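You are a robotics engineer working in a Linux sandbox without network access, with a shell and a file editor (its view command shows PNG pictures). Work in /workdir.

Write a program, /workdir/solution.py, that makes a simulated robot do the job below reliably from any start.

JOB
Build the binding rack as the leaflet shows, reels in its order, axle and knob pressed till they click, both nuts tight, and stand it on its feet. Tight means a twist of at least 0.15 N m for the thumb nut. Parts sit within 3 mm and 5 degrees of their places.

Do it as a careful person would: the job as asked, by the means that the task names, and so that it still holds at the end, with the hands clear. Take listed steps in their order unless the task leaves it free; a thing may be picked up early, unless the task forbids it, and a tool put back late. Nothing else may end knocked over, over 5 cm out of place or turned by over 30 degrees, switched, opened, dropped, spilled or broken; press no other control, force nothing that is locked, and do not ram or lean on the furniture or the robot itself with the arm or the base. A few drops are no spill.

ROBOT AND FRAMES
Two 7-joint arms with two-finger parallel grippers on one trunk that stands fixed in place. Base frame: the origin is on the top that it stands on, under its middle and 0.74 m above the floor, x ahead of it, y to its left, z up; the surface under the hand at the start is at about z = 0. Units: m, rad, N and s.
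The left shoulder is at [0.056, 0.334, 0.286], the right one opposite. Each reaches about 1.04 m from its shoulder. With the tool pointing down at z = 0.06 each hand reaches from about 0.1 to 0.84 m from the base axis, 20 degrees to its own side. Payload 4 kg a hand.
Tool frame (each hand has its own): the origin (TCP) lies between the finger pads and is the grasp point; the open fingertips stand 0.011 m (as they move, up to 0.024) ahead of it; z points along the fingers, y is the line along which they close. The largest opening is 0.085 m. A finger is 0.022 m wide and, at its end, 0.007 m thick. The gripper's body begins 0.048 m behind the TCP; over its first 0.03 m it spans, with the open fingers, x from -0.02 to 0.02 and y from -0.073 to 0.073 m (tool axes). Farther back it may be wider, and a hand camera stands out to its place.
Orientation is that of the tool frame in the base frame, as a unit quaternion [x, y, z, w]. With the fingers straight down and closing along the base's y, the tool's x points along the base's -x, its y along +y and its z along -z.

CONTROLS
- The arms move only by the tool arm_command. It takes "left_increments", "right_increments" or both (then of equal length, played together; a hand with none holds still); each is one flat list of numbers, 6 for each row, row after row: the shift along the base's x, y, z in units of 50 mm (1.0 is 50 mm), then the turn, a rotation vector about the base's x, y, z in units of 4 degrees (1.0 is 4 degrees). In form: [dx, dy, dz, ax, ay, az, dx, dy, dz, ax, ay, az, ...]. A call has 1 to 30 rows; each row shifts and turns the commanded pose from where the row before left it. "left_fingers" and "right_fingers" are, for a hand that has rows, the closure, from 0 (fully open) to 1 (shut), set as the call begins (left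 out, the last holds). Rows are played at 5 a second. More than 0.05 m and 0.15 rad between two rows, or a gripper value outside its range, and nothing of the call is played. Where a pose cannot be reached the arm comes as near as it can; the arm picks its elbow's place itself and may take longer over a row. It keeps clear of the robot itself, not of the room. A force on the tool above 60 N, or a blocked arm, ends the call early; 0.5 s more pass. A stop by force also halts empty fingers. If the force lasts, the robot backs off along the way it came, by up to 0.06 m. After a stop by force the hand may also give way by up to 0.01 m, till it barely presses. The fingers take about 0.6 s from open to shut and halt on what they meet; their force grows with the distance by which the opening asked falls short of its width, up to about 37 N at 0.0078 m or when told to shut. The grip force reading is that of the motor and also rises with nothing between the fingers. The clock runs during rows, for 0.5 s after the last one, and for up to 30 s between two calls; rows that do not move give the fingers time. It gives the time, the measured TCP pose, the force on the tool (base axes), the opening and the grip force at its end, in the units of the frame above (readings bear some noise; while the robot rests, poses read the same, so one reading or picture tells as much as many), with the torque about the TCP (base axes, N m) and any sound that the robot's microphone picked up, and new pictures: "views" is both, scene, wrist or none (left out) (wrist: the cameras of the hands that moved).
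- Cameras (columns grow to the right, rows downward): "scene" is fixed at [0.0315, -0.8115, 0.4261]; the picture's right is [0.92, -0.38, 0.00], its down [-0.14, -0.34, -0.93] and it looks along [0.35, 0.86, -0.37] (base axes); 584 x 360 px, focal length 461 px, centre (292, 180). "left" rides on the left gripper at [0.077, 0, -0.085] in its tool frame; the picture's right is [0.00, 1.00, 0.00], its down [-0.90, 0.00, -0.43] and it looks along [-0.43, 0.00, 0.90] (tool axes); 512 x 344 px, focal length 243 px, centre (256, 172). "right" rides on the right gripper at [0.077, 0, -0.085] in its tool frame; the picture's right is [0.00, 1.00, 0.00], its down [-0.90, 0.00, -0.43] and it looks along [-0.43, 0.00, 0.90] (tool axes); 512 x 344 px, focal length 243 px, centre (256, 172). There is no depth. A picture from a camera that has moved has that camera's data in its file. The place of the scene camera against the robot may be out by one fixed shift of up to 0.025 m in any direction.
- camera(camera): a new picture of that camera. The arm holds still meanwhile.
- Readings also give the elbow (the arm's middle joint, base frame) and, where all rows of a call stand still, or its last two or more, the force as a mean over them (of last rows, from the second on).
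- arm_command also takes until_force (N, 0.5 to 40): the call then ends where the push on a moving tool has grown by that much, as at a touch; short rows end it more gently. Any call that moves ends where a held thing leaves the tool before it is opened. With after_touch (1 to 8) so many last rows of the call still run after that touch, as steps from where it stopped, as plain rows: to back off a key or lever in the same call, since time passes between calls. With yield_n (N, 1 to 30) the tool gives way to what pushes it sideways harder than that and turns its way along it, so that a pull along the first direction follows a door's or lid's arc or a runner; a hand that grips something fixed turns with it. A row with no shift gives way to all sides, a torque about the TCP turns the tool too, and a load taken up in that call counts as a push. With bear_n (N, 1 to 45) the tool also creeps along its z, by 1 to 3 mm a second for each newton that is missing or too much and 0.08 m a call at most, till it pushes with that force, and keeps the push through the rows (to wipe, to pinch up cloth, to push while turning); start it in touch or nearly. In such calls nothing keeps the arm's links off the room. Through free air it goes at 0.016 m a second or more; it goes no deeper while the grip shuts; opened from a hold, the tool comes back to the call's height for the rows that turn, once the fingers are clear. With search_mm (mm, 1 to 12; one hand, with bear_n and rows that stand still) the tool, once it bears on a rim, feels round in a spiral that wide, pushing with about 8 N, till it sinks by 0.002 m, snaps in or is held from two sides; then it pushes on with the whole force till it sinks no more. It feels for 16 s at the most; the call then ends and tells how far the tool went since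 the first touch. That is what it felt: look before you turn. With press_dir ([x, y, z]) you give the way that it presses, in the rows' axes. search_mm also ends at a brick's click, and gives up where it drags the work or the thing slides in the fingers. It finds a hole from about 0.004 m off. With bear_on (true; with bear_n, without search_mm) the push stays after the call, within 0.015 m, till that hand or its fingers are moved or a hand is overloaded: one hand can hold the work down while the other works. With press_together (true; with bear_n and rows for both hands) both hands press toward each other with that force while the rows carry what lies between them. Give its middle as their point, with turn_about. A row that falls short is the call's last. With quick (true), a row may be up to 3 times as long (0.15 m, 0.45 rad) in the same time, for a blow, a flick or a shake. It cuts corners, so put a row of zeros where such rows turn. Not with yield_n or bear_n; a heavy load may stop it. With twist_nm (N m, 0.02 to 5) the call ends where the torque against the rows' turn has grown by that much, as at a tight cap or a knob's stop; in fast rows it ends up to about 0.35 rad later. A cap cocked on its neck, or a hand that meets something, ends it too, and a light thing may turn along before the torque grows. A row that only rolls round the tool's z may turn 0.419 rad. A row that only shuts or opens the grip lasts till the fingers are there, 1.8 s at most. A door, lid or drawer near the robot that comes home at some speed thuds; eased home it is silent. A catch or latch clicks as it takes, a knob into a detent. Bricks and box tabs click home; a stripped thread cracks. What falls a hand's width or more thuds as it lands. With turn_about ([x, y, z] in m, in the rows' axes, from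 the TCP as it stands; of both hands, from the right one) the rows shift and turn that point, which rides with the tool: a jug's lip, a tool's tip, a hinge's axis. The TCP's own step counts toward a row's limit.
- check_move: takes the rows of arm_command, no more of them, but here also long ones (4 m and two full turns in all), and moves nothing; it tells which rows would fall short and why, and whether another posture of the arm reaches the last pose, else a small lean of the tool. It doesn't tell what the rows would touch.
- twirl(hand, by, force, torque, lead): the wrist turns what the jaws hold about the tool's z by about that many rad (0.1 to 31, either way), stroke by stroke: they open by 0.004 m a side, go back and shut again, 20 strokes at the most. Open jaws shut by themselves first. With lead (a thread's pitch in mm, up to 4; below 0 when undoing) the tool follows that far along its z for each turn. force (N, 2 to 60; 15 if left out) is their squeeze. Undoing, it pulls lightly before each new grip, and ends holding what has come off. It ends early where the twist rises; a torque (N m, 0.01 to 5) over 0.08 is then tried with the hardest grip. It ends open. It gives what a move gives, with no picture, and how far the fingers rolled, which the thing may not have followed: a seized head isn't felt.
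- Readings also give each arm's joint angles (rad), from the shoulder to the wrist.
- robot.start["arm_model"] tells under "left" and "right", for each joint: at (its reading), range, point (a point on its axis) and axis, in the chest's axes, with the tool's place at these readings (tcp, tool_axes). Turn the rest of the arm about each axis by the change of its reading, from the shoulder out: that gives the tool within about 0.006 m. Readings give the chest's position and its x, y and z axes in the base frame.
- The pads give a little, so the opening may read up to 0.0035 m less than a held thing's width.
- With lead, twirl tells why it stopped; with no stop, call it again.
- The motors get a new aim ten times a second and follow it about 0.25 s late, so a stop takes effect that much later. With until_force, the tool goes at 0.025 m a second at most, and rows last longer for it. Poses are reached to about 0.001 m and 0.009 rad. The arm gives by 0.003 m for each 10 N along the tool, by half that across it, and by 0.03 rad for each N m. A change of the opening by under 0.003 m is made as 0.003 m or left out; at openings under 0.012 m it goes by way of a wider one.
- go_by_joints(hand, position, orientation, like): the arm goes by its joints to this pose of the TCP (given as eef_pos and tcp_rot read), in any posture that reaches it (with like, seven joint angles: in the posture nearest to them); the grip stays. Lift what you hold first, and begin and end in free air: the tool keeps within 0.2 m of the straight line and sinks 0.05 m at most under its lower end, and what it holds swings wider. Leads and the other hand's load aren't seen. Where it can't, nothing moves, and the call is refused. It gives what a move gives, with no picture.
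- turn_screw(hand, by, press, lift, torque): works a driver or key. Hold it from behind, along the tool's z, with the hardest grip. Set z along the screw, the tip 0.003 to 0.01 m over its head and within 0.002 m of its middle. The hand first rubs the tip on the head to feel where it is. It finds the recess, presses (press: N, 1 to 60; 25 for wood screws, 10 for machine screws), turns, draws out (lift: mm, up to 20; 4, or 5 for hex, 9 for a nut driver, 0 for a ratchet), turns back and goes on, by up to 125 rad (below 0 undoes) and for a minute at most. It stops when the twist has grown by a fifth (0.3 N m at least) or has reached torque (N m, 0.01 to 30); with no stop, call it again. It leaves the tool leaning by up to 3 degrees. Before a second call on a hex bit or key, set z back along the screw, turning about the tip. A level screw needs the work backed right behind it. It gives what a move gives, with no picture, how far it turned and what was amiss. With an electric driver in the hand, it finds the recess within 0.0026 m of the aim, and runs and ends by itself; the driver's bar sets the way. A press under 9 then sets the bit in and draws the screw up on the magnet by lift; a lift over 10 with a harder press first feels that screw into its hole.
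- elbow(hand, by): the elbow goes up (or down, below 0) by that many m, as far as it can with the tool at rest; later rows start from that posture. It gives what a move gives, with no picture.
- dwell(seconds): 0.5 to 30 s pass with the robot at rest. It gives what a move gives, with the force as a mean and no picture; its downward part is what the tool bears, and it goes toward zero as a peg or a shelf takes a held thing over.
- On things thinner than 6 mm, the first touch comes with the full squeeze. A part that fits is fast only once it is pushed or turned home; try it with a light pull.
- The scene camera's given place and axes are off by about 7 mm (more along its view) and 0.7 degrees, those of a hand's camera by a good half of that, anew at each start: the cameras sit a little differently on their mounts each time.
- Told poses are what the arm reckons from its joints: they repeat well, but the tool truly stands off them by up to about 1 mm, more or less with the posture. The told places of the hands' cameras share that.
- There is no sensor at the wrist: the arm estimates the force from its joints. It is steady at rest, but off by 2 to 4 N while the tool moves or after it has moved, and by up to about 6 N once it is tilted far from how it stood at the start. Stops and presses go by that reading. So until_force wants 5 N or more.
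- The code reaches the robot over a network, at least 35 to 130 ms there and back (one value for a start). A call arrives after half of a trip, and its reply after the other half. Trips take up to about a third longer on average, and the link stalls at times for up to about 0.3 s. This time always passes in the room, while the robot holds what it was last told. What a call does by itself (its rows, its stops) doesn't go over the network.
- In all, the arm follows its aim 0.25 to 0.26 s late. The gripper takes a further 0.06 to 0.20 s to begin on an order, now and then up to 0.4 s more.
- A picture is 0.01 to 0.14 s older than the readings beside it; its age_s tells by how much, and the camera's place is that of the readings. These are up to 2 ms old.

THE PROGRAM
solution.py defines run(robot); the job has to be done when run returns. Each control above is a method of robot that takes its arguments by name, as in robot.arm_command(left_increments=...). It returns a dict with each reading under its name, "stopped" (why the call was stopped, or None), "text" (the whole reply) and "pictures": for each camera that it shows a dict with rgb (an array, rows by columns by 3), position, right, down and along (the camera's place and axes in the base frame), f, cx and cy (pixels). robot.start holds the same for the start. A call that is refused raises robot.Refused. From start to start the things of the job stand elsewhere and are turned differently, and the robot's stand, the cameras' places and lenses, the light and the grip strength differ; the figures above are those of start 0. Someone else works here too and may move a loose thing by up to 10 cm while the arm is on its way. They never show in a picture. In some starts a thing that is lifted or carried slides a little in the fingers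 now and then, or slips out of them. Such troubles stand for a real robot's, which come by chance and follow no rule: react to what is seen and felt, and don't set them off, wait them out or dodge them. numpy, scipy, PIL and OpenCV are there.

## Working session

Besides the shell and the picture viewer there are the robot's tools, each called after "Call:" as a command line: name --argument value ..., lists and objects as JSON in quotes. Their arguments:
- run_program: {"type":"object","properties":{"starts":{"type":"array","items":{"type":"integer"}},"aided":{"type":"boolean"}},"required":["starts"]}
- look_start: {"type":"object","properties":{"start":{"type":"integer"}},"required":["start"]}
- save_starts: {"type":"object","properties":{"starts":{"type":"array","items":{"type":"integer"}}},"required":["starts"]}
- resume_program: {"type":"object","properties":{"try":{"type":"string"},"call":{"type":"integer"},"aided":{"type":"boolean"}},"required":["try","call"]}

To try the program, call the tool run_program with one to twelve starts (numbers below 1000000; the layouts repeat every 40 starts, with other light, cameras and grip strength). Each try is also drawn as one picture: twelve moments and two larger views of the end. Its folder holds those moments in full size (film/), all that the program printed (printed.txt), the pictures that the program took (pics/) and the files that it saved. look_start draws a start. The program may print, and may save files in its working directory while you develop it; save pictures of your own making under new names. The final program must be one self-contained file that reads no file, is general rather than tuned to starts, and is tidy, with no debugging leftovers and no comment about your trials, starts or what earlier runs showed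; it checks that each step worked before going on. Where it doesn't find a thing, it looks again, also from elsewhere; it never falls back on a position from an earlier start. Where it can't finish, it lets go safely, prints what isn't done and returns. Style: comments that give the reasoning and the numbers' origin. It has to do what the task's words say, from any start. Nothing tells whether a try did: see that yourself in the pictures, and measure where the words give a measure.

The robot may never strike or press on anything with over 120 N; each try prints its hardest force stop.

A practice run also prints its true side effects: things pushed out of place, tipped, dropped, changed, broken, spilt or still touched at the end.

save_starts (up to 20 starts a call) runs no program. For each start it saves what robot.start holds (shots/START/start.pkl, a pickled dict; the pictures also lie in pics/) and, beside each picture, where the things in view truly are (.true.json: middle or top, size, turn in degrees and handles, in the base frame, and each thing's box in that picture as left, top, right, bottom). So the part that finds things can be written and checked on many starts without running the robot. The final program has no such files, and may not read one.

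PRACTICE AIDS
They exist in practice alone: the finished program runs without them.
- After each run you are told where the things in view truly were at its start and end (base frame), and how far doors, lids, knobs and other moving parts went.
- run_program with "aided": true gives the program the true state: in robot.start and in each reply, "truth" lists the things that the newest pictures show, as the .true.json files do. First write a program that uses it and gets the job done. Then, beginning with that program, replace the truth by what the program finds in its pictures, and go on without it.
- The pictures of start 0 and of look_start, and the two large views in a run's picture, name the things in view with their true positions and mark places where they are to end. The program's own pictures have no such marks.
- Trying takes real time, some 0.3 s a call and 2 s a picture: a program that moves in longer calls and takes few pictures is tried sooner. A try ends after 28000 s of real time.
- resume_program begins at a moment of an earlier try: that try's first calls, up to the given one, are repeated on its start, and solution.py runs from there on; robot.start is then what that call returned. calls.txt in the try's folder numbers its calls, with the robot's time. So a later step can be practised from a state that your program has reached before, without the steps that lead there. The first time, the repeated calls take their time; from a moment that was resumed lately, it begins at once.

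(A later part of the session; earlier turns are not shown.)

```bash
cd /workdir && ls && wc -l src/*.py && cat src/a_head.py src/b_arm.py src/c_things.py
```

```text
build.sh
exp
lib.py
mock.py
off.py
pics
py
resume.sh
runs
shots
solution.py
src
src_old1
src_old2
start0
summ.py
tmp
tools.py
   170 src/a_head.py
   330 src/b_arm.py
   191 src/c_things.py
    97 src/d_view.py
   235 src/e_motion.py
   124 src/f_fit.py
   247 src/g_find.py
   140 src/h_look.py
   283 src/i_handle.py
   212 src/j_rack.py
   237 src/k_job.py
  2266 total
"""Build the binding rack that the leaflet shows, and stand it on its feet.

The rack is built lying on its fixed cheek, with the axle and both rods upright, so that
every part goes on from above. The hands' cameras find the parts; each part is measured
again before it is taken and, in the fingers, before it is put on. Spacers, reels and
sleeves are carried all the way down to their seats by a hand that leans clear of the
shaft. The controller does not know the room, so postures and paths are planned here.

Units are m, rad and N, in the robot's base frame, unless a name or comment says degrees.
"""
import contextlib
import functools
import itertools

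import cv2
import numpy as np
from scipy.optimize import least_squares
from scipy.spatial.transform import Rotation

# ------------------------------------------------------------------ the kit, as measured
# A cheek is a T: a foot bar with a round-ended stem. Its own frame has the origin under
# the axle hole, x along the bar, y up the stem and z through the board.
BOARD = 0.014
BAR_HALF, BAR_TOP, FOOT = 0.072, -0.056, -0.092
STEM_HALF, STEM_TOP = 0.022, 0.026
RODS = np.array([[-0.052, -0.074, 0.0], [0.052, -0.074, 0.0]])
ROD_R, AXLE_R = 0.003, 0.005
TIP_Z = 0.215                    # where the rods and the seated axle end
AXLE_LENGTH, AXLE_STUB, COLLAR_R, COLLAR_H = 0.213, 0.012, 0.009, 0.003
# Outer radius, height and bore radius of the turned parts.
TURNED = {'reel': (0.028, 0.030, 0.006), 'spacer': (0.0115, 0.010, 0.006),
          'sleeve': (0.009, 0.087, 0.0038), 'nut': (0.013, 0.013, 0.003),
          'knob': (0.013, 0.020, 0.0), 'axle': (AXLE_R, AXLE_LENGTH, 0.0),
          'rod': (ROD_R, TIP_Z, 0.0)}
# Radius by which their lower and upper rims are rounded.
ROUNDINGS = {'reel': (0.001, 0.001), 'spacer': (0.0005, 0.0005), 'nut': (0.0008, 0.0008), 'knob': (0.0003, 0.0045)}
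# The holder is a board with a socket for the axle and four pegs for the sleeves, along x.
HOLDER_HALF, HOLDER_H, PEG_TOP = (0.1275, 0.030), 0.016, 0.040
SOCKET_X, PEG_XS = -0.100, (-0.047, 0.003, 0.053, 0.103)
# The leaflet is an A3 sheet on a stand; the bench stands in a corner of the room.
LEAFLET_W, LEAFLET_H, LEAFLET_SLOPE = 0.420, 0.297, np.radians(60)
BENCH_DEPTH, BENCH_WIDTH = 0.79, 1.17
# Where its view from above shows the four reels, from the fixed cheek to the knob.
LEAFLET_REELS = [(0.088 + 0.0193 * k, 0.044, 0) for k in range(4)]
# Hue (degrees) of each reel against the grey bench.
REEL_HUES = {'red': 0, 'yellow': 43, 'teal': 175, 'purple': 270}

HANDS = ('left', 'right')
X, Y, Z = np.eye(3)


class Trouble(Exception):
    """A step did not work out; the message says what was seen or felt."""


class NoRoom(Trouble):
    """Nothing can be moved to give the hands more room."""


# ------------------------------------------------------------------------------ geometry
def unit(v):
    v = np.asarray(v, float)
    return v / np.maximum(np.linalg.norm(v, axis=-1, keepdims=True), 1e-12)


def turn(axis, angle):
    """Rotation matrices about one axis, for one angle or an array of them."""
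    angle = np.asarray(angle, float)[..., None, None]
    x, y, z = axis
    k = np.array([[0, -z, y], [z, 0, -x], [-y, x, 0]], float)
    return np.eye(3) + np.sin(angle) * k + (1 - np.cos(angle)) * (k @ k)


def from_rotvec(v):
    return Rotation.from_rotvec(v).as_matrix()


def to_rotvec(R):
    return Rotation.from_matrix(R).as_rotvec()


def swing(a, b):
    """The smallest rotation that takes direction a to direction b."""
    axis = np.cross(unit(a), unit(b))
    return from_rotvec(unit(axis) * np.arctan2(np.linalg.norm(axis), unit(a) @ unit(b)))


def wrap(angle):
    return (angle + np.pi) % (2 * np.pi) - np.pi


def heading(v):
    return float(np.arctan2(v[1], v[0]))


def level(angle):
    """The level unit vector with this heading."""
    return np.array([np.cos(angle), np.sin(angle), 0.0])


def flat(v):
    return np.array([v[0], v[1], 0.0])


class Pose:
    """A place p and axes R (as columns). a @ b is pose b, given in a, seen from outside a."""

    def __init__(self, p=(0, 0, 0), R=None):
        self.p = np.array(p, float)
        self.R = np.eye(3) if R is None else np.array(R, float)

    def __matmul__(self, other):
        return Pose(self.at(other.p), self.R @ other.R)

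    def inverse(self):
        return Pose(-self.R.T @ self.p, self.R.T)

    def at(self, local):
        return np.asarray(local, float) @ self.R.T + self.p

    def local(self, point):
        return (np.asarray(point, float) - self.p) @ self.R

    def moved(self, shift):
        return Pose(self.p + shift, self.R)

    def raised(self, dz):
        return self.moved(dz * Z)

    def toward(self, other, share):
        return Pose(self.p + share * (other.p - self.p),
                    from_rotvec(share * to_rotvec(other.R @ self.R.T)) @ self.R)

    def distance(self, other):
        """Shift and turn between two poses."""
        return np.linalg.norm(other.p - self.p), np.linalg.norm(to_rotvec(other.R @ self.R.T))

    @property
    def yaw(self):
        return heading(self.R[:, 0])


def lying(point, yaw=0.0):
    return Pose(point, turn(Z, yaw))


def tool_axes(side, lean=0.0):
    """Fingers down, camera on the given heading, the hand leaning over to the camera's side."""
    return turn(Z, side) @ turn(Y, lean) @ np.diag([1.0, -1.0, -1.0])


def line(a, b, spacing):
    a, b = np.asarray(a, float), np.asarray(b, float)
    return np.linspace(a, b, max(2, int(np.ceil(np.linalg.norm(b - a) / spacing)) + 1))


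def balls(points, radius):
    """Obstacles are sets of spheres: rows of x, y, z and radius."""
    points = np.asarray(points, float).reshape(-1, 3)
    return np.column_stack([points, np.broadcast_to(radius, len(points))])


def slab_balls(x0, x1, y0, y1, height):
    """Spheres that fill a board lying on z = 0; they bulge out of it by about 2 mm."""
    r = height / 2
    xs = line([x0 + r], [x1 - r], 1.6 * r)[:, 0]
    ys = line([y0 + r], [y1 - r], 1.6 * r)[:, 0]
    return balls([(x, y, r) for x in xs for y in ys], r + 0.002)


# ------------------------------------------------------------------- the robot's own body
FULL_OPENING = 0.085
FINGER_HALF = 0.011
CAMERA_AT = np.array([0.077, 0.0, -0.085])
CAMERA_ALONG = unit([-0.43, 0.0, 0.90])


def finger_reach(opening):
    """How far the fingertips stand ahead of the TCP.

    Each finger swings on a 57 mm link; this gives the stated 11 mm open and 24 mm shut.
    """
    return -0.032 + np.sqrt(0.0568 ** 2 - (opening / 2 - 0.0054) ** 2)


def box(x0, x1, y0, y1, z0, z1, pose=None):
    """A box as its middle's pose and half sizes."""
    low, high = np.minimum([x0, y0, z0], [x1, y1, z1]), np.maximum([x0, y0, z0], [x1, y1, z1])
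    return (pose or Pose()) @ Pose((low + high) / 2), (high - low) / 2


def box_corners(pose, half):
    return pose.at(np.array(list(itertools.product((-1, 1), repeat=3))) * half)


def hand_boxes(opening):
    """The hand in the tool frame, measured in the other hand's pictures; fingers first."""
    tip, gap = finger_reach(opening), opening / 2
    wide = 0.064 + 0.13 * opening
    fingers = [box(-FINGER_HALF, FINGER_HALF, s * gap, s * (gap + 0.014), tip - 0.038, tip)
               for s in (-1, 1)]
    knuckles = [box(-0.019, 0.019, s * (gap + 0.002), s * (gap + 0.033), tip - 0.062, tip - 0.038)
                for s in (-1, 1)]
    return fingers + knuckles + [
        box(-0.020, 0.020, -wide, wide, -0.098, tip - 0.062),     # palm and linkage
        box(-0.038, 0.038, -0.038, 0.038, -0.170, -0.098),        # motor housing
        box(-0.053, -0.027, -0.018, 0.018, -0.116, -0.079),       # box opposite the camera
        box(0.035, 0.092, -0.022, 0.022, -0.122, -0.080),         # camera and its strut
        box(0.092, 0.100, -0.022, 0.022, -0.110, -0.090),
        box(0.030, 0.082, -0.047, 0.047, -0.165, -0.133)]         # wrist module


# The camera mast between the arms: its foot, the bracket on it and the pole leaning back.
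MAST = np.vstack([
    balls([0.028 * level(a) + z * Z for a in np.arange(8) * np.pi / 4 for z in (0.02, 0.05)], 0.024),
    balls([(x, y, 0.088) for x in np.linspace(-0.075, 0.05, 8) for y in (-0.018, 0.018)], 0.019),
    balls(line([0, 0, 0.1], [-0.2, 0, 0.73], 0.025), 0.026),
    balls(line([-0.2, 0, 0.73], [-0.17, 0, 0.9], 0.05), 0.07)])


class Arm:
    """Kinematics of one arm. All methods take arrays of postures or poses."""

    # Spheres along the links, as (from joint, to joint, share of the way, radius).
    LINKS = np.array([(1, 3, s, 0.052) for s in np.linspace(0.3, 0.85, 6)] + [(1, 3, 1, 0.062)]
                     + [(3, 5, s, 0.048) for s in np.linspace(0.15, 0.85, 6)] + [(3, 5, 1, 0.054)]
                     + [(5, 6, s, 0.043) for s in np.linspace(0.25, 0.85, 4)])
    # The controller swings the elbow by itself as a rolling joint passes about 2.5 rad.
    # Short of that, and of the other joints' ends, it moves the joints as little as it can.
    LOW = np.array([-2.75, -2.1, -2.5, 0.2, -2.5, -1.97, -2.5])
    HIGH = np.array([2.75, 2.1, 2.5, 2.47, 2.5, 1.97, 2.5])

    def __init__(self, start, hand):
        model = start['arm_model'][hand]
        chest = Pose(start['chest position'], np.array(start['chest axes']).T)
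        self.points = chest.at(model['point'])
        self.axes = unit(np.array(model['axis']) @ chest.R.T)
        self.tool = Pose(chest.at(model['tcp']),
                         Rotation.from_matrix(chest.R @ np.array(model['tool_axes']).T).as_matrix())
        # Restate the model for the upright arm, where all readings are zero.
        self.points, self.axes, p, R = self.forward(-np.array(model['at']))
        self.tool = Pose(p, R)
        self.signs = np.sign([self.axes[i, 1 if i % 2 else 2] for i in range(7)])
        self.shoulder = np.append(self.points[0, :2], self.points[1, 2])
        self.upper, self.fore, self.hand = np.diff(np.append(self.points[[1, 3, 5], 2], p[2]))
        self.column = np.vstack([balls(line(flat(self.shoulder), self.shoulder, 0.025), 0.051),
                                 balls(self.shoulder, 0.068)])

    def forward(self, q):
        """Joint places, joint axes and the tool's p and R."""
        q = np.asarray(q, float)
        R = np.broadcast_to(np.eye(3), q.shape[:-1] + (3, 3))
        shift = np.zeros(q.shape[:-1] + (3,))
        points, axes = [], []
        for i in range(7):
            points.append(R @ self.points[i] + shift)
            axes.append(R @ self.axes[i])
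            R = R @ turn(self.axes[i], q[..., i])
            shift = points[-1] - R @ self.points[i]
        return np.stack(points, -2), np.stack(axes, -2), R @ self.tool.p + shift, R @ self.tool.R

    def follow(self, q, p, R, rounds=3):
        """The postures nearest to q with the tool at p, R, and whether they get there."""
        for step in range(rounds + 1):
            points, axes, p_now, R_now = self.forward(q)
            error = np.hstack([p - p_now, to_rotvec(R @ R_now.transpose(0, 2, 1))])
            if step == rounds:
                return q, np.abs(error).max(1) < 0.001
            J = np.concatenate([np.cross(axes, p_now[:, None] - points), axes], axis=2)
            change = J @ np.linalg.solve(J.transpose(0, 2, 1) @ J + 1e-5 * np.eye(6), error[..., None])
            q = q + np.clip(change[..., 0], -0.4, 0.4)

    def inverse(self, p, R, swivel, wrist):
        """Postures with the elbow swung by swivel from its top, for a wrist bend of sign wrist.

        The closed form for a ball shoulder and wrist is off by the links' 12 mm side
        steps, which follow() then takes out.
        """
        def roll_bend_roll(M, sign):
            return np.stack([np.arctan2(sign * M[:, 1, 2], sign * M[:, 0, 2]),
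                             sign * np.arccos(np.clip(M[:, 2, 2], -1, 1)),
                             np.arctan2(sign * M[:, 2, 1], -sign * M[:, 2, 0])], 1)

        reach = p - R[:, :, 2] * self.hand - self.shoulder
        along = unit(reach)
        span = np.clip(np.linalg.norm(reach, axis=1), 0.15, self.upper + self.fore - 1e-4)
        bend = np.arccos((span ** 2 - self.upper ** 2 - self.fore ** 2) / (2 * self.upper * self.fore))
        ahead = (self.upper ** 2 - self.fore ** 2 + span ** 2) / (2 * span)
        up = unit(Z - along * along[:, 2:])
        out = np.cos(swivel)[:, None] * up + np.sin(swivel)[:, None] * np.cross(up, along)
        link = unit(along * ahead[:, None] + out * np.sqrt(self.upper ** 2 - ahead ** 2)[:, None])
        hinge = unit(np.cross(link, along)) * self.signs[3]
        upper = np.stack([np.cross(hinge, link), hinge, link], 2)
        a, b = roll_bend_roll(upper, 1), roll_bend_roll(upper, -1)
        shoulder = np.where(((a ** 2).sum(1) <= (b ** 2).sum(1))[:, None], a, b)
        fore = upper @ turn(Y, bend * self.signs[3])
        rest = roll_bend_roll(fore.transpose(0, 2, 1) @ R @ self.tool.R.T, wrist)
        q = np.column_stack([shoulder, bend * self.signs[3], rest]) * self.signs
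        return self.follow(q, p, R, rounds=4)

    def within(self, q):
        return ((q > self.LOW) & (q < self.HIGH)).all(-1)

    @staticmethod
    def strain(q):
        """A cost for nearness to the joints' ends, a straight elbow and a straight wrist."""
        q = np.abs(q)
        return ((np.maximum(q[..., [0, 2, 4, 6]] - 1.9, 0) ** 2).sum(-1) * 2
                + np.maximum(q[..., 3] - 2.3, 0) * 3 + np.maximum(0.6 - q[..., 3], 0) * 3
                + np.maximum(q[..., 5] - 1.8, 0) * 3 + np.maximum(0.45 - q[..., 5], 0) * 4)

    def link_balls(self, joints):
        """Middles of the LINKS spheres, from the joint places."""
        a, b = (joints[..., self.LINKS[:, k].astype(int), :] for k in (0, 1))
        return a + (b - a) * self.LINKS[:, 2:3]

    def body(self, q, opening):
        """The whole arm as an obstacle for the other one."""
        joints, _, p, R = self.forward(q)
        wide = 0.03 + opening / 4
        hand = [((0, 0, -0.12), 0.055), ((0.07, 0, -0.10), 0.04), ((0.05, 0.025, -0.15), 0.04),
                ((0.05, -0.025, -0.15), 0.04), ((0, wide, -0.06), 0.04), ((0, -wide, -0.06), 0.04),
                ((0, opening / 2, 0), 0.03), ((0, -opening / 2, 0), 0.03)]
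        return np.vstack([self.column, balls(self.link_balls(joints), self.LINKS[:, 3]),
                          balls(Pose(p, R).at([c for c, _ in hand]), [r for _, r in hand])])


class Room:
    """What one arm has to keep clear of, and with what in its hand.

    Clearances are what is left beyond a margin: 3 mm for the hand, whose place is known
    to about 1 mm, 15 mm for the links, and 12 mm more toward the robot itself, where the
< truncated lines 364-425 >
... with equally many poses. Gives a list of
        (cost, option's index, postures at the first and the last pose), the best first.
        """
        p, R = sample_lines([poses for _, poses in options])
        steps, clear = p.shape[1], self.line_clearance(p, R)
        tries = np.array(list(itertools.product(
            np.flatnonzero(clear > 0), np.radians([0, -12, 12, -25, 25, -45, 45]), (1, -1))))
        if not len(tries):
            return []
        index, swivel = tries[:, 0].astype(int), tries[:, 1]
        q, good = self.arm.inverse(p[index, 0], R[index, 0], swivel, tries[:, 2])
        first, strain, links = q.copy(), np.zeros(len(q)), np.full(len(q), self.FAR)
        alive = np.flatnonzero(good & self.arm.within(q))
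        for step in range(steps):
            if not len(alive):
                return []
            new, good = self.arm.follow(q[alive], p[index[alive], step], R[index[alive], step], 2)
            good &= self.arm.within(new) & (np.abs(new - q[alive]).max(1) < 0.45)
            q[alive] = new
            strain[alive] = np.maximum(strain[alive], self.arm.strain(new))
            if step % 2 == 0 or step == steps - 1:
                links[alive] = np.minimum(links[alive], self.link_clearance(self.arm.forward(new)[0]))
            alive = alive[good & (links[alive] > 0)]
        cost = (np.array([c for c, _ in options])[index] + strain + 0.4 * np.abs(swivel)
                + 80 * np.maximum(0.015 - clear[index], 0) + 30 * np.maximum(0.035 - links, 0)
                + 0.15 * np.abs(first - q_now).max(1) + 0.03 * np.abs(first - q_now).sum(1))
        return [(cost[k], index[k], first[k], q[k]) for k in alive[np.argsort(cost[alive])]]

    def path(self, q0, q1):
        """Postures that lead from q0 to q1 in straight joint moves, or None.

        The way keeps 15 mm beyond the margins, less only as near an end as is needed there.
        """
        ends = np.array([q0, q1])
        end_clear, end_p = self.clearance(ends), self.arm.forward(ends)[2]

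        def free(a, b):
            q = np.linspace(a, b, 3 + int(np.abs(b - a).max() / 0.04))
            _, _, p, R = self.arm.forward(q)
            if (R[:, 2, 2] > -0.25).any():
                return False
            ramp = end_clear - 0.002 + 0.1 * np.linalg.norm(p[:, None] - end_p, axis=2)
            need = np.minimum(ramp.min(1), 0.015)
            return all((self.clearance(q[part]) >= need[part]).all()
                       for part in (slice(2, None, 5), slice(None)) if len(q[part]))

        if free(q0, q1):
            return [q1]
        # Detours run through postures above the two ends and above places between them.
        rng = np.random.default_rng(0)
        share = np.r_[np.repeat([0.0, 1.0], 24), rng.uniform(0.1, 0.9, 72)][:, None]
        q = q0 + share * (q1 - q0)
        _, _, p, R = self.arm.forward(q)
        shift = rng.normal(0, 0.06, p.shape) * rng.uniform(0, 1.5, (len(p), 1))
        shift[:, 2] = rng.uniform(0.04, np.maximum(0.5 - p[:, 2], 0.1))
        upright = np.cross(R[:, :, 2], -Z) * rng.uniform(0, 1, (len(p), 1)) ** 2
        for part in np.linspace(0.2, 1, 5):
            q, good = self.arm.follow(q, p + part * shift, from_rotvec(part * upright) @ R)
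        q = q[good & (np.abs(q) < self.arm.HIGH + 0.05).all(1)]
        q = q[self.clearance(q) > min(0.015, end_clear.max())] if len(q) else q
        nodes = np.vstack([ends, q])
        length = np.linalg.norm(nodes[:, None] - nodes, axis=2) + 0.4
        length[0, 1] = length[1, 0] = np.inf
        checked = set()
        for _ in range(400):
            route = shortest_route(length)
            if route is None:
                break
            for a, b in zip(route, route[1:]):
                if (a, b) not in checked and not free(nodes[a], nodes[b]):
                    length[a, b] = length[b, a] = np.inf
                    break
                checked.add((a, b))
            else:
                return list(nodes[route[1:]])
        return None


def shortest_route(length):
    """The shortest chain of nodes from 0 to 1 in a matrix of lengths, or None."""
    best, before = length[0].copy(), np.zeros(len(length), int)
    for _ in range(4):
        through = best[:, None] + length
        better = through.min(0) < best
        before[better], best[better] = through.argmin(0)[better], through.min(0)[better]
    if not np.isfinite(best[1]):
        return None
    route = [1]
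    while route[0] != 0:
        route.insert(0, before[route[0]])
    return route


def sample_lines(chains):
    """p and R at most 15 mm and 0.12 rad apart along each chain of poses."""
    p = np.array([[pose.p for pose in chain] for chain in chains])
    R = np.array([[pose.R for pose in chain] for chain in chains])
    all_p, all_R = [p[:, 0]], [R[:, 0]]
    for k in range(p.shape[1] - 1):
        shift, spin = p[:, k + 1] - p[:, k], to_rotvec(R[:, k + 1] @ R[:, k].transpose(0, 2, 1))
        steps = max(np.linalg.norm(shift, axis=1).max() / 0.015, np.linalg.norm(spin, axis=1).max() / 0.12)
        for share in np.linspace(0, 1, int(steps) + 2)[1:]:
            all_p.append(p[:, k] + share * shift)
            all_R.append(from_rotvec(share * spin) @ R[:, k])
    return np.stack(all_p, 1), np.stack(all_R, 1)


# ------------------------------------------------------------------ the things on the bench
def circle(radius, count, middle=(0, 0, 0)):
    """Points of a level circle, and their outward normals."""
    normals = np.array([level(a) for a in (np.arange(count) + 0.5) * 2 * np.pi / count])
    return middle + radius * normals, normals


def border(corners, spacing):
    """Points along a level, anticlockwise polygon, clear of its corners, and their normals."""
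    points, normals = [], []
    for a, b in zip(corners, np.roll(corners, -1, axis=0)):
        count = max(1, int(np.linalg.norm(b - a) / spacing))
        points += [a + (b - a) * share for share in (np.arange(count) + 1) / (count + 1)]
        normals += [np.cross(unit(b - a), Z)] * count
    return np.array(points), np.array(normals)


def cylinder_outline(eye, radius, bottom, top, roundings=(0, 0)):
    """The silhouette of an upright cylinder: points, tangents and directions out of it."""
    rim, normals = circle(radius, 12 + int(radius / 0.001))
    faces_eye = ((eye - rim) * normals).sum(1) > 0
    points, tangents, out = [], [], []
    for z, up, rounding in zip((bottom, top), (-1, 1), roundings):
        # It runs along a rim where just one of the two faces there shows.
        shows = faces_eye != (up * (eye[2] - z) > 0)
        tangents.append(np.cross(Z, normals[shows]))
        out.append(normals[shows] + up * Z)
        # On a rounded rim, it runs where the ray grazes the rounding.
        core = rim[shows] + z * Z - rounding * out[-1]
        grazed = unit(np.cross(tangents[-1], core - eye))
        points.append(core + rounding * grazed * np.sign((grazed * out[-1]).sum(1, keepdims=True)))
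    if np.hypot(*eye[:2]) > 1.5 * radius:
        zs = line([bottom], [top], 0.005)[1:-1]
        for sign in (-1, 1):
            normal = level(heading(eye) + sign * np.arccos(radius / np.hypot(*eye[:2])))
            points.append(radius * normal + zs * Z)
            tangents.append(np.tile(Z, (len(zs), 1)))
            out.append(np.tile(normal, (len(zs), 1)))
    return np.vstack(points), np.vstack(tangents), np.vstack(out)


CHEEK_SHAPE = np.array(
    [(-STEM_HALF, BAR_TOP, 0), (-BAR_HALF, BAR_TOP, 0), (-BAR_HALF, FOOT, 0), (BAR_HALF, FOOT, 0),
     (BAR_HALF, BAR_TOP, 0), (STEM_HALF, BAR_TOP, 0)]
    + [(STEM_HALF * np.cos(a), STEM_TOP * np.sin(a), 0) for a in np.linspace(0, np.pi, 13)])
HOLDER_SHAPE = np.array([(-1, -1, 0), (1, -1, 0), (1, 1, 0), (-1, 1, 0)]) * [*HOLDER_HALF, 0]
# The sheet's own frame (x to the right, y up the page) on its stand, which faces along -x.
SHEET = Pose((0, 0, 0.007), np.column_stack([-Y, turn(Y, -LEAFLET_SLOPE) @ X, turn(Y, -LEAFLET_SLOPE) @ Z]))
SHEET_SHAPE = np.array([(-0.5, 0, 0), (0.5, 0, 0), (0.5, 1, 0), (-0.5, 1, 0)]) * [LEAFLET_W, LEAFLET_H, 0]
BOARDS = {'frame': (CHEEK_SHAPE, BOARD), 'cheek': (CHEEK_SHAPE, BOARD), 'holder': (HOLDER_SHAPE, HOLDER_H)}
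HOLES = {'frame': [(0 * Z, 0.0042)], 'cheek': [(0 * Z, 0.006)] + [(rod, 0.0038) for rod in RODS], 'holder': []}
AXLE_PIECES = [(COLLAR_R, AXLE_STUB, AXLE_STUB + COLLAR_H), (AXLE_R, AXLE_STUB + COLLAR_H, AXLE_LENGTH)]
HOLDER_SEATS = [('axle', Pose((SOCKET_X, 0, HOLDER_H - AXLE_STUB)))] + [
    ('sleeve', Pose((x, 0, HOLDER_H))) for x in PEG_XS]
SMALL_PARTS = {'spacer': 5, 'nut': 2, 'knob': 1}


@functools.cache
def own_balls(kind):
    """Spheres that fill a thing, in its own frame."""
    if kind == 'leaflet':
        # The sheet rises from its foot along x; its stand fills the room behind it.
        sheet = [SHEET.at((x, y, -0.010)) for y in np.linspace(0.008, LEAFLET_H - 0.008, 14)
                 for x in np.linspace(-1, 1, 19) * (LEAFLET_W / 2 - 0.01)]
        stand = [(x, y, z) for y in (-0.195, 0.195) for z in np.arange(0.015, 0.24, 0.028)
                 for x in np.arange(0.04 + z / np.tan(LEAFLET_SLOPE), 0.21, 0.028)]
        return balls(sheet + stand, 0.018)
    if kind == 'holder':
        (x, y), pegs = HOLDER_HALF, [(x, 0, z) for x in PEG_XS for z in np.arange(0.02, PEG_TOP, 0.006)]
        return np.vstack([slab_balls(-x, x, -y, y, HOLDER_H), balls(pegs, 0.004)])
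    if kind in BOARDS:
        rods = [balls(line(rod + BOARD * Z, rod + (TIP_Z - 0.002) * Z, 0.006), ROD_R + 0.0005)
                for rod in RODS if kind == 'frame']
        return np.vstack([slab_balls(-BAR_HALF, BAR_HALF, FOOT, BAR_TOP, BOARD),
                          slab_balls(-STEM_HALF, STEM_HALF, BAR_TOP - 0.01, STEM_TOP, BOARD)] + rods)
    radius, height, _ = TURNED[kind]
    if height > 3 * radius:
        return balls(line(0.6 * radius * Z, (height - 0.6 * radius) * Z, radius), 1.08 * radius)
    r = min(height / 2, 0.008)
    return np.vstack([balls(circle(radius - r, int(4 * radius / r), z * Z)[0], r + 0.001)
                      for z in np.unique([r, height / 2, height - r])]
                     + [balls(height / 2 * Z, min(radius, height / 2))])


class Thing:
    """A part, the holder or the leaflet. Its origin is on its underside, with z up.

    A thing that sits on another one rides with it: its seat is then its pose on that carrier.
    """

    def __init__(self, kind, pose, colour=None):
        self.kind, self.colour = kind, colour
        self.name = f'{colour} {kind}' if colour else kind
        self.carrier, self.seat, self.riders = None, pose, []
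        self.lost = False            # it is not where the pose says
        self.turned = 0.0            # how far a nut has been screwed on
        self.gripped = None          # the fingers' opening when they took it

    @property
    def pose(self):
        return self.carrier.pose @ self.seat if self.carrier else self.seat

    @pose.setter
    def pose(self, pose):
        self.seat = self.carrier.pose.inverse() @ pose if self.carrier else pose

    def put_on(self, carrier, seat):
        """Make it a rider of a carrier, or (None) a loose thing again."""
        if self.carrier:
            self.carrier.riders.remove(self)
        if carrier:
            carrier.riders.append(self)
        self.carrier, self.seat = carrier, seat

    @property
    def height(self):
        return {**BOARDS, **TURNED, 'leaflet': (0, 0)}[self.kind][1]

    @property
    def middle(self):
        return self.pose.at((0, (FOOT + STEM_TOP) / 2 * (self.kind in ('frame', 'cheek')), self.height / 2))

    @property
    def fallen(self):
        return abs(self.pose.R[2, 2]) < 0.5

    def balls(self):
        own = own_balls(self.kind)
        return balls(self.pose.at(own[:, :3]), own[:, 3])

    def boxes(self, pose):
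        """Boxes round it and its riders, for it standing at this pose."""
        if self.kind in BOARDS:
            top = TIP_Z if self.kind == 'frame' else BOARD
            own = [box(-BAR_HALF, BAR_HALF, FOOT, BAR_TOP, 0, BOARD, pose),
                   box(-STEM_HALF, STEM_HALF, BAR_TOP, STEM_TOP, 0, BOARD, pose)]
            own += [box(x - ROD_R, x + ROD_R, y - ROD_R, y + ROD_R, 0, top, pose) for x, y, _ in RODS]
        else:
            # Two crossed boxes hug a round part better than one.
            r = TURNED[self.kind][0]
            own = [box(-r, r, -0.7 * r, 0.7 * r, 0, self.height, pose),
                   box(-0.7 * r, 0.7 * r, -r, r, 0, self.height, pose)]
        return own + [b for rider in self.riders for b in rider.boxes(pose @ rider.seat)]

    def outline(self, eye):
        """The edges that show from eye: points, tangents and directions out of the thing."""
        pose = self.pose
        eye = pose.local(eye)
        if self.kind == 'leaflet':
            points, out = border(SHEET_SHAPE, 0.01)
            points, tangents, out = SHEET.at(points), np.cross(Z, out) @ SHEET.R.T, out @ SHEET.R.T
        elif self.kind in BOARDS:
            # A board's sides lie in shade or in light, so only its top face has sure edges.
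            points, out = border(BOARDS[self.kind][0], 0.005)
            for middle, radius in HOLES[self.kind] * (not self.riders and not self.carrier):
                rim, normals = circle(radius, 10, middle)
                points, out = np.vstack([points, rim]), np.vstack([out, -normals])
            points = points + self.height * Z * (eye[2] > 0)
            tangents = np.cross(Z, out)
        else:
            pieces = AXLE_PIECES if self.kind == 'axle' else [
                (TURNED[self.kind][0], 0, self.height, ROUNDINGS.get(self.kind, (0, 0)))]
            points, tangents, out = map(np.vstack, zip(*(cylinder_outline(eye, *p) for p in pieces)))
            if self.kind == 'reel':
                # The tape is wound narrower than the flanges, so only their rims count.
                rims = tangents[:, 2] == 0
                points, tangents, out = points[rims], tangents[rims], out[rims]
            if self.kind == 'axle' and not self.fallen:
                # The shaft hides the far part of the collar. Its own sides, steel against
                # grey, are too vague to outvote the collar, so only their ends count.
                behind = (points @ flat(eye) < 0) & (np.abs(points @ level(heading(eye) + np.pi / 2)) < 0.007)
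                up = points[:, 2] - AXLE_STUB - COLLAR_H
                keep = np.where(up > 0, (up < 0.03) | (points[:, 2] > AXLE_LENGTH - 0.015), ~behind)
                points, tangents, out = points[keep], tangents[keep], out[keep]
        return pose.at(points), tangents @ pose.R.T, out @ pose.R.T


def spheres_of(things):
    return np.vstack([thing.balls() for thing in things] + [np.zeros((0, 4))])


@contextlib.contextmanager
def supposing(thing, pose):
    """Think of a thing as being somewhere else for a moment."""
    seat, thing.pose = thing.seat, pose
    try:
        yield
    finally:
        thing.seat = seat
```

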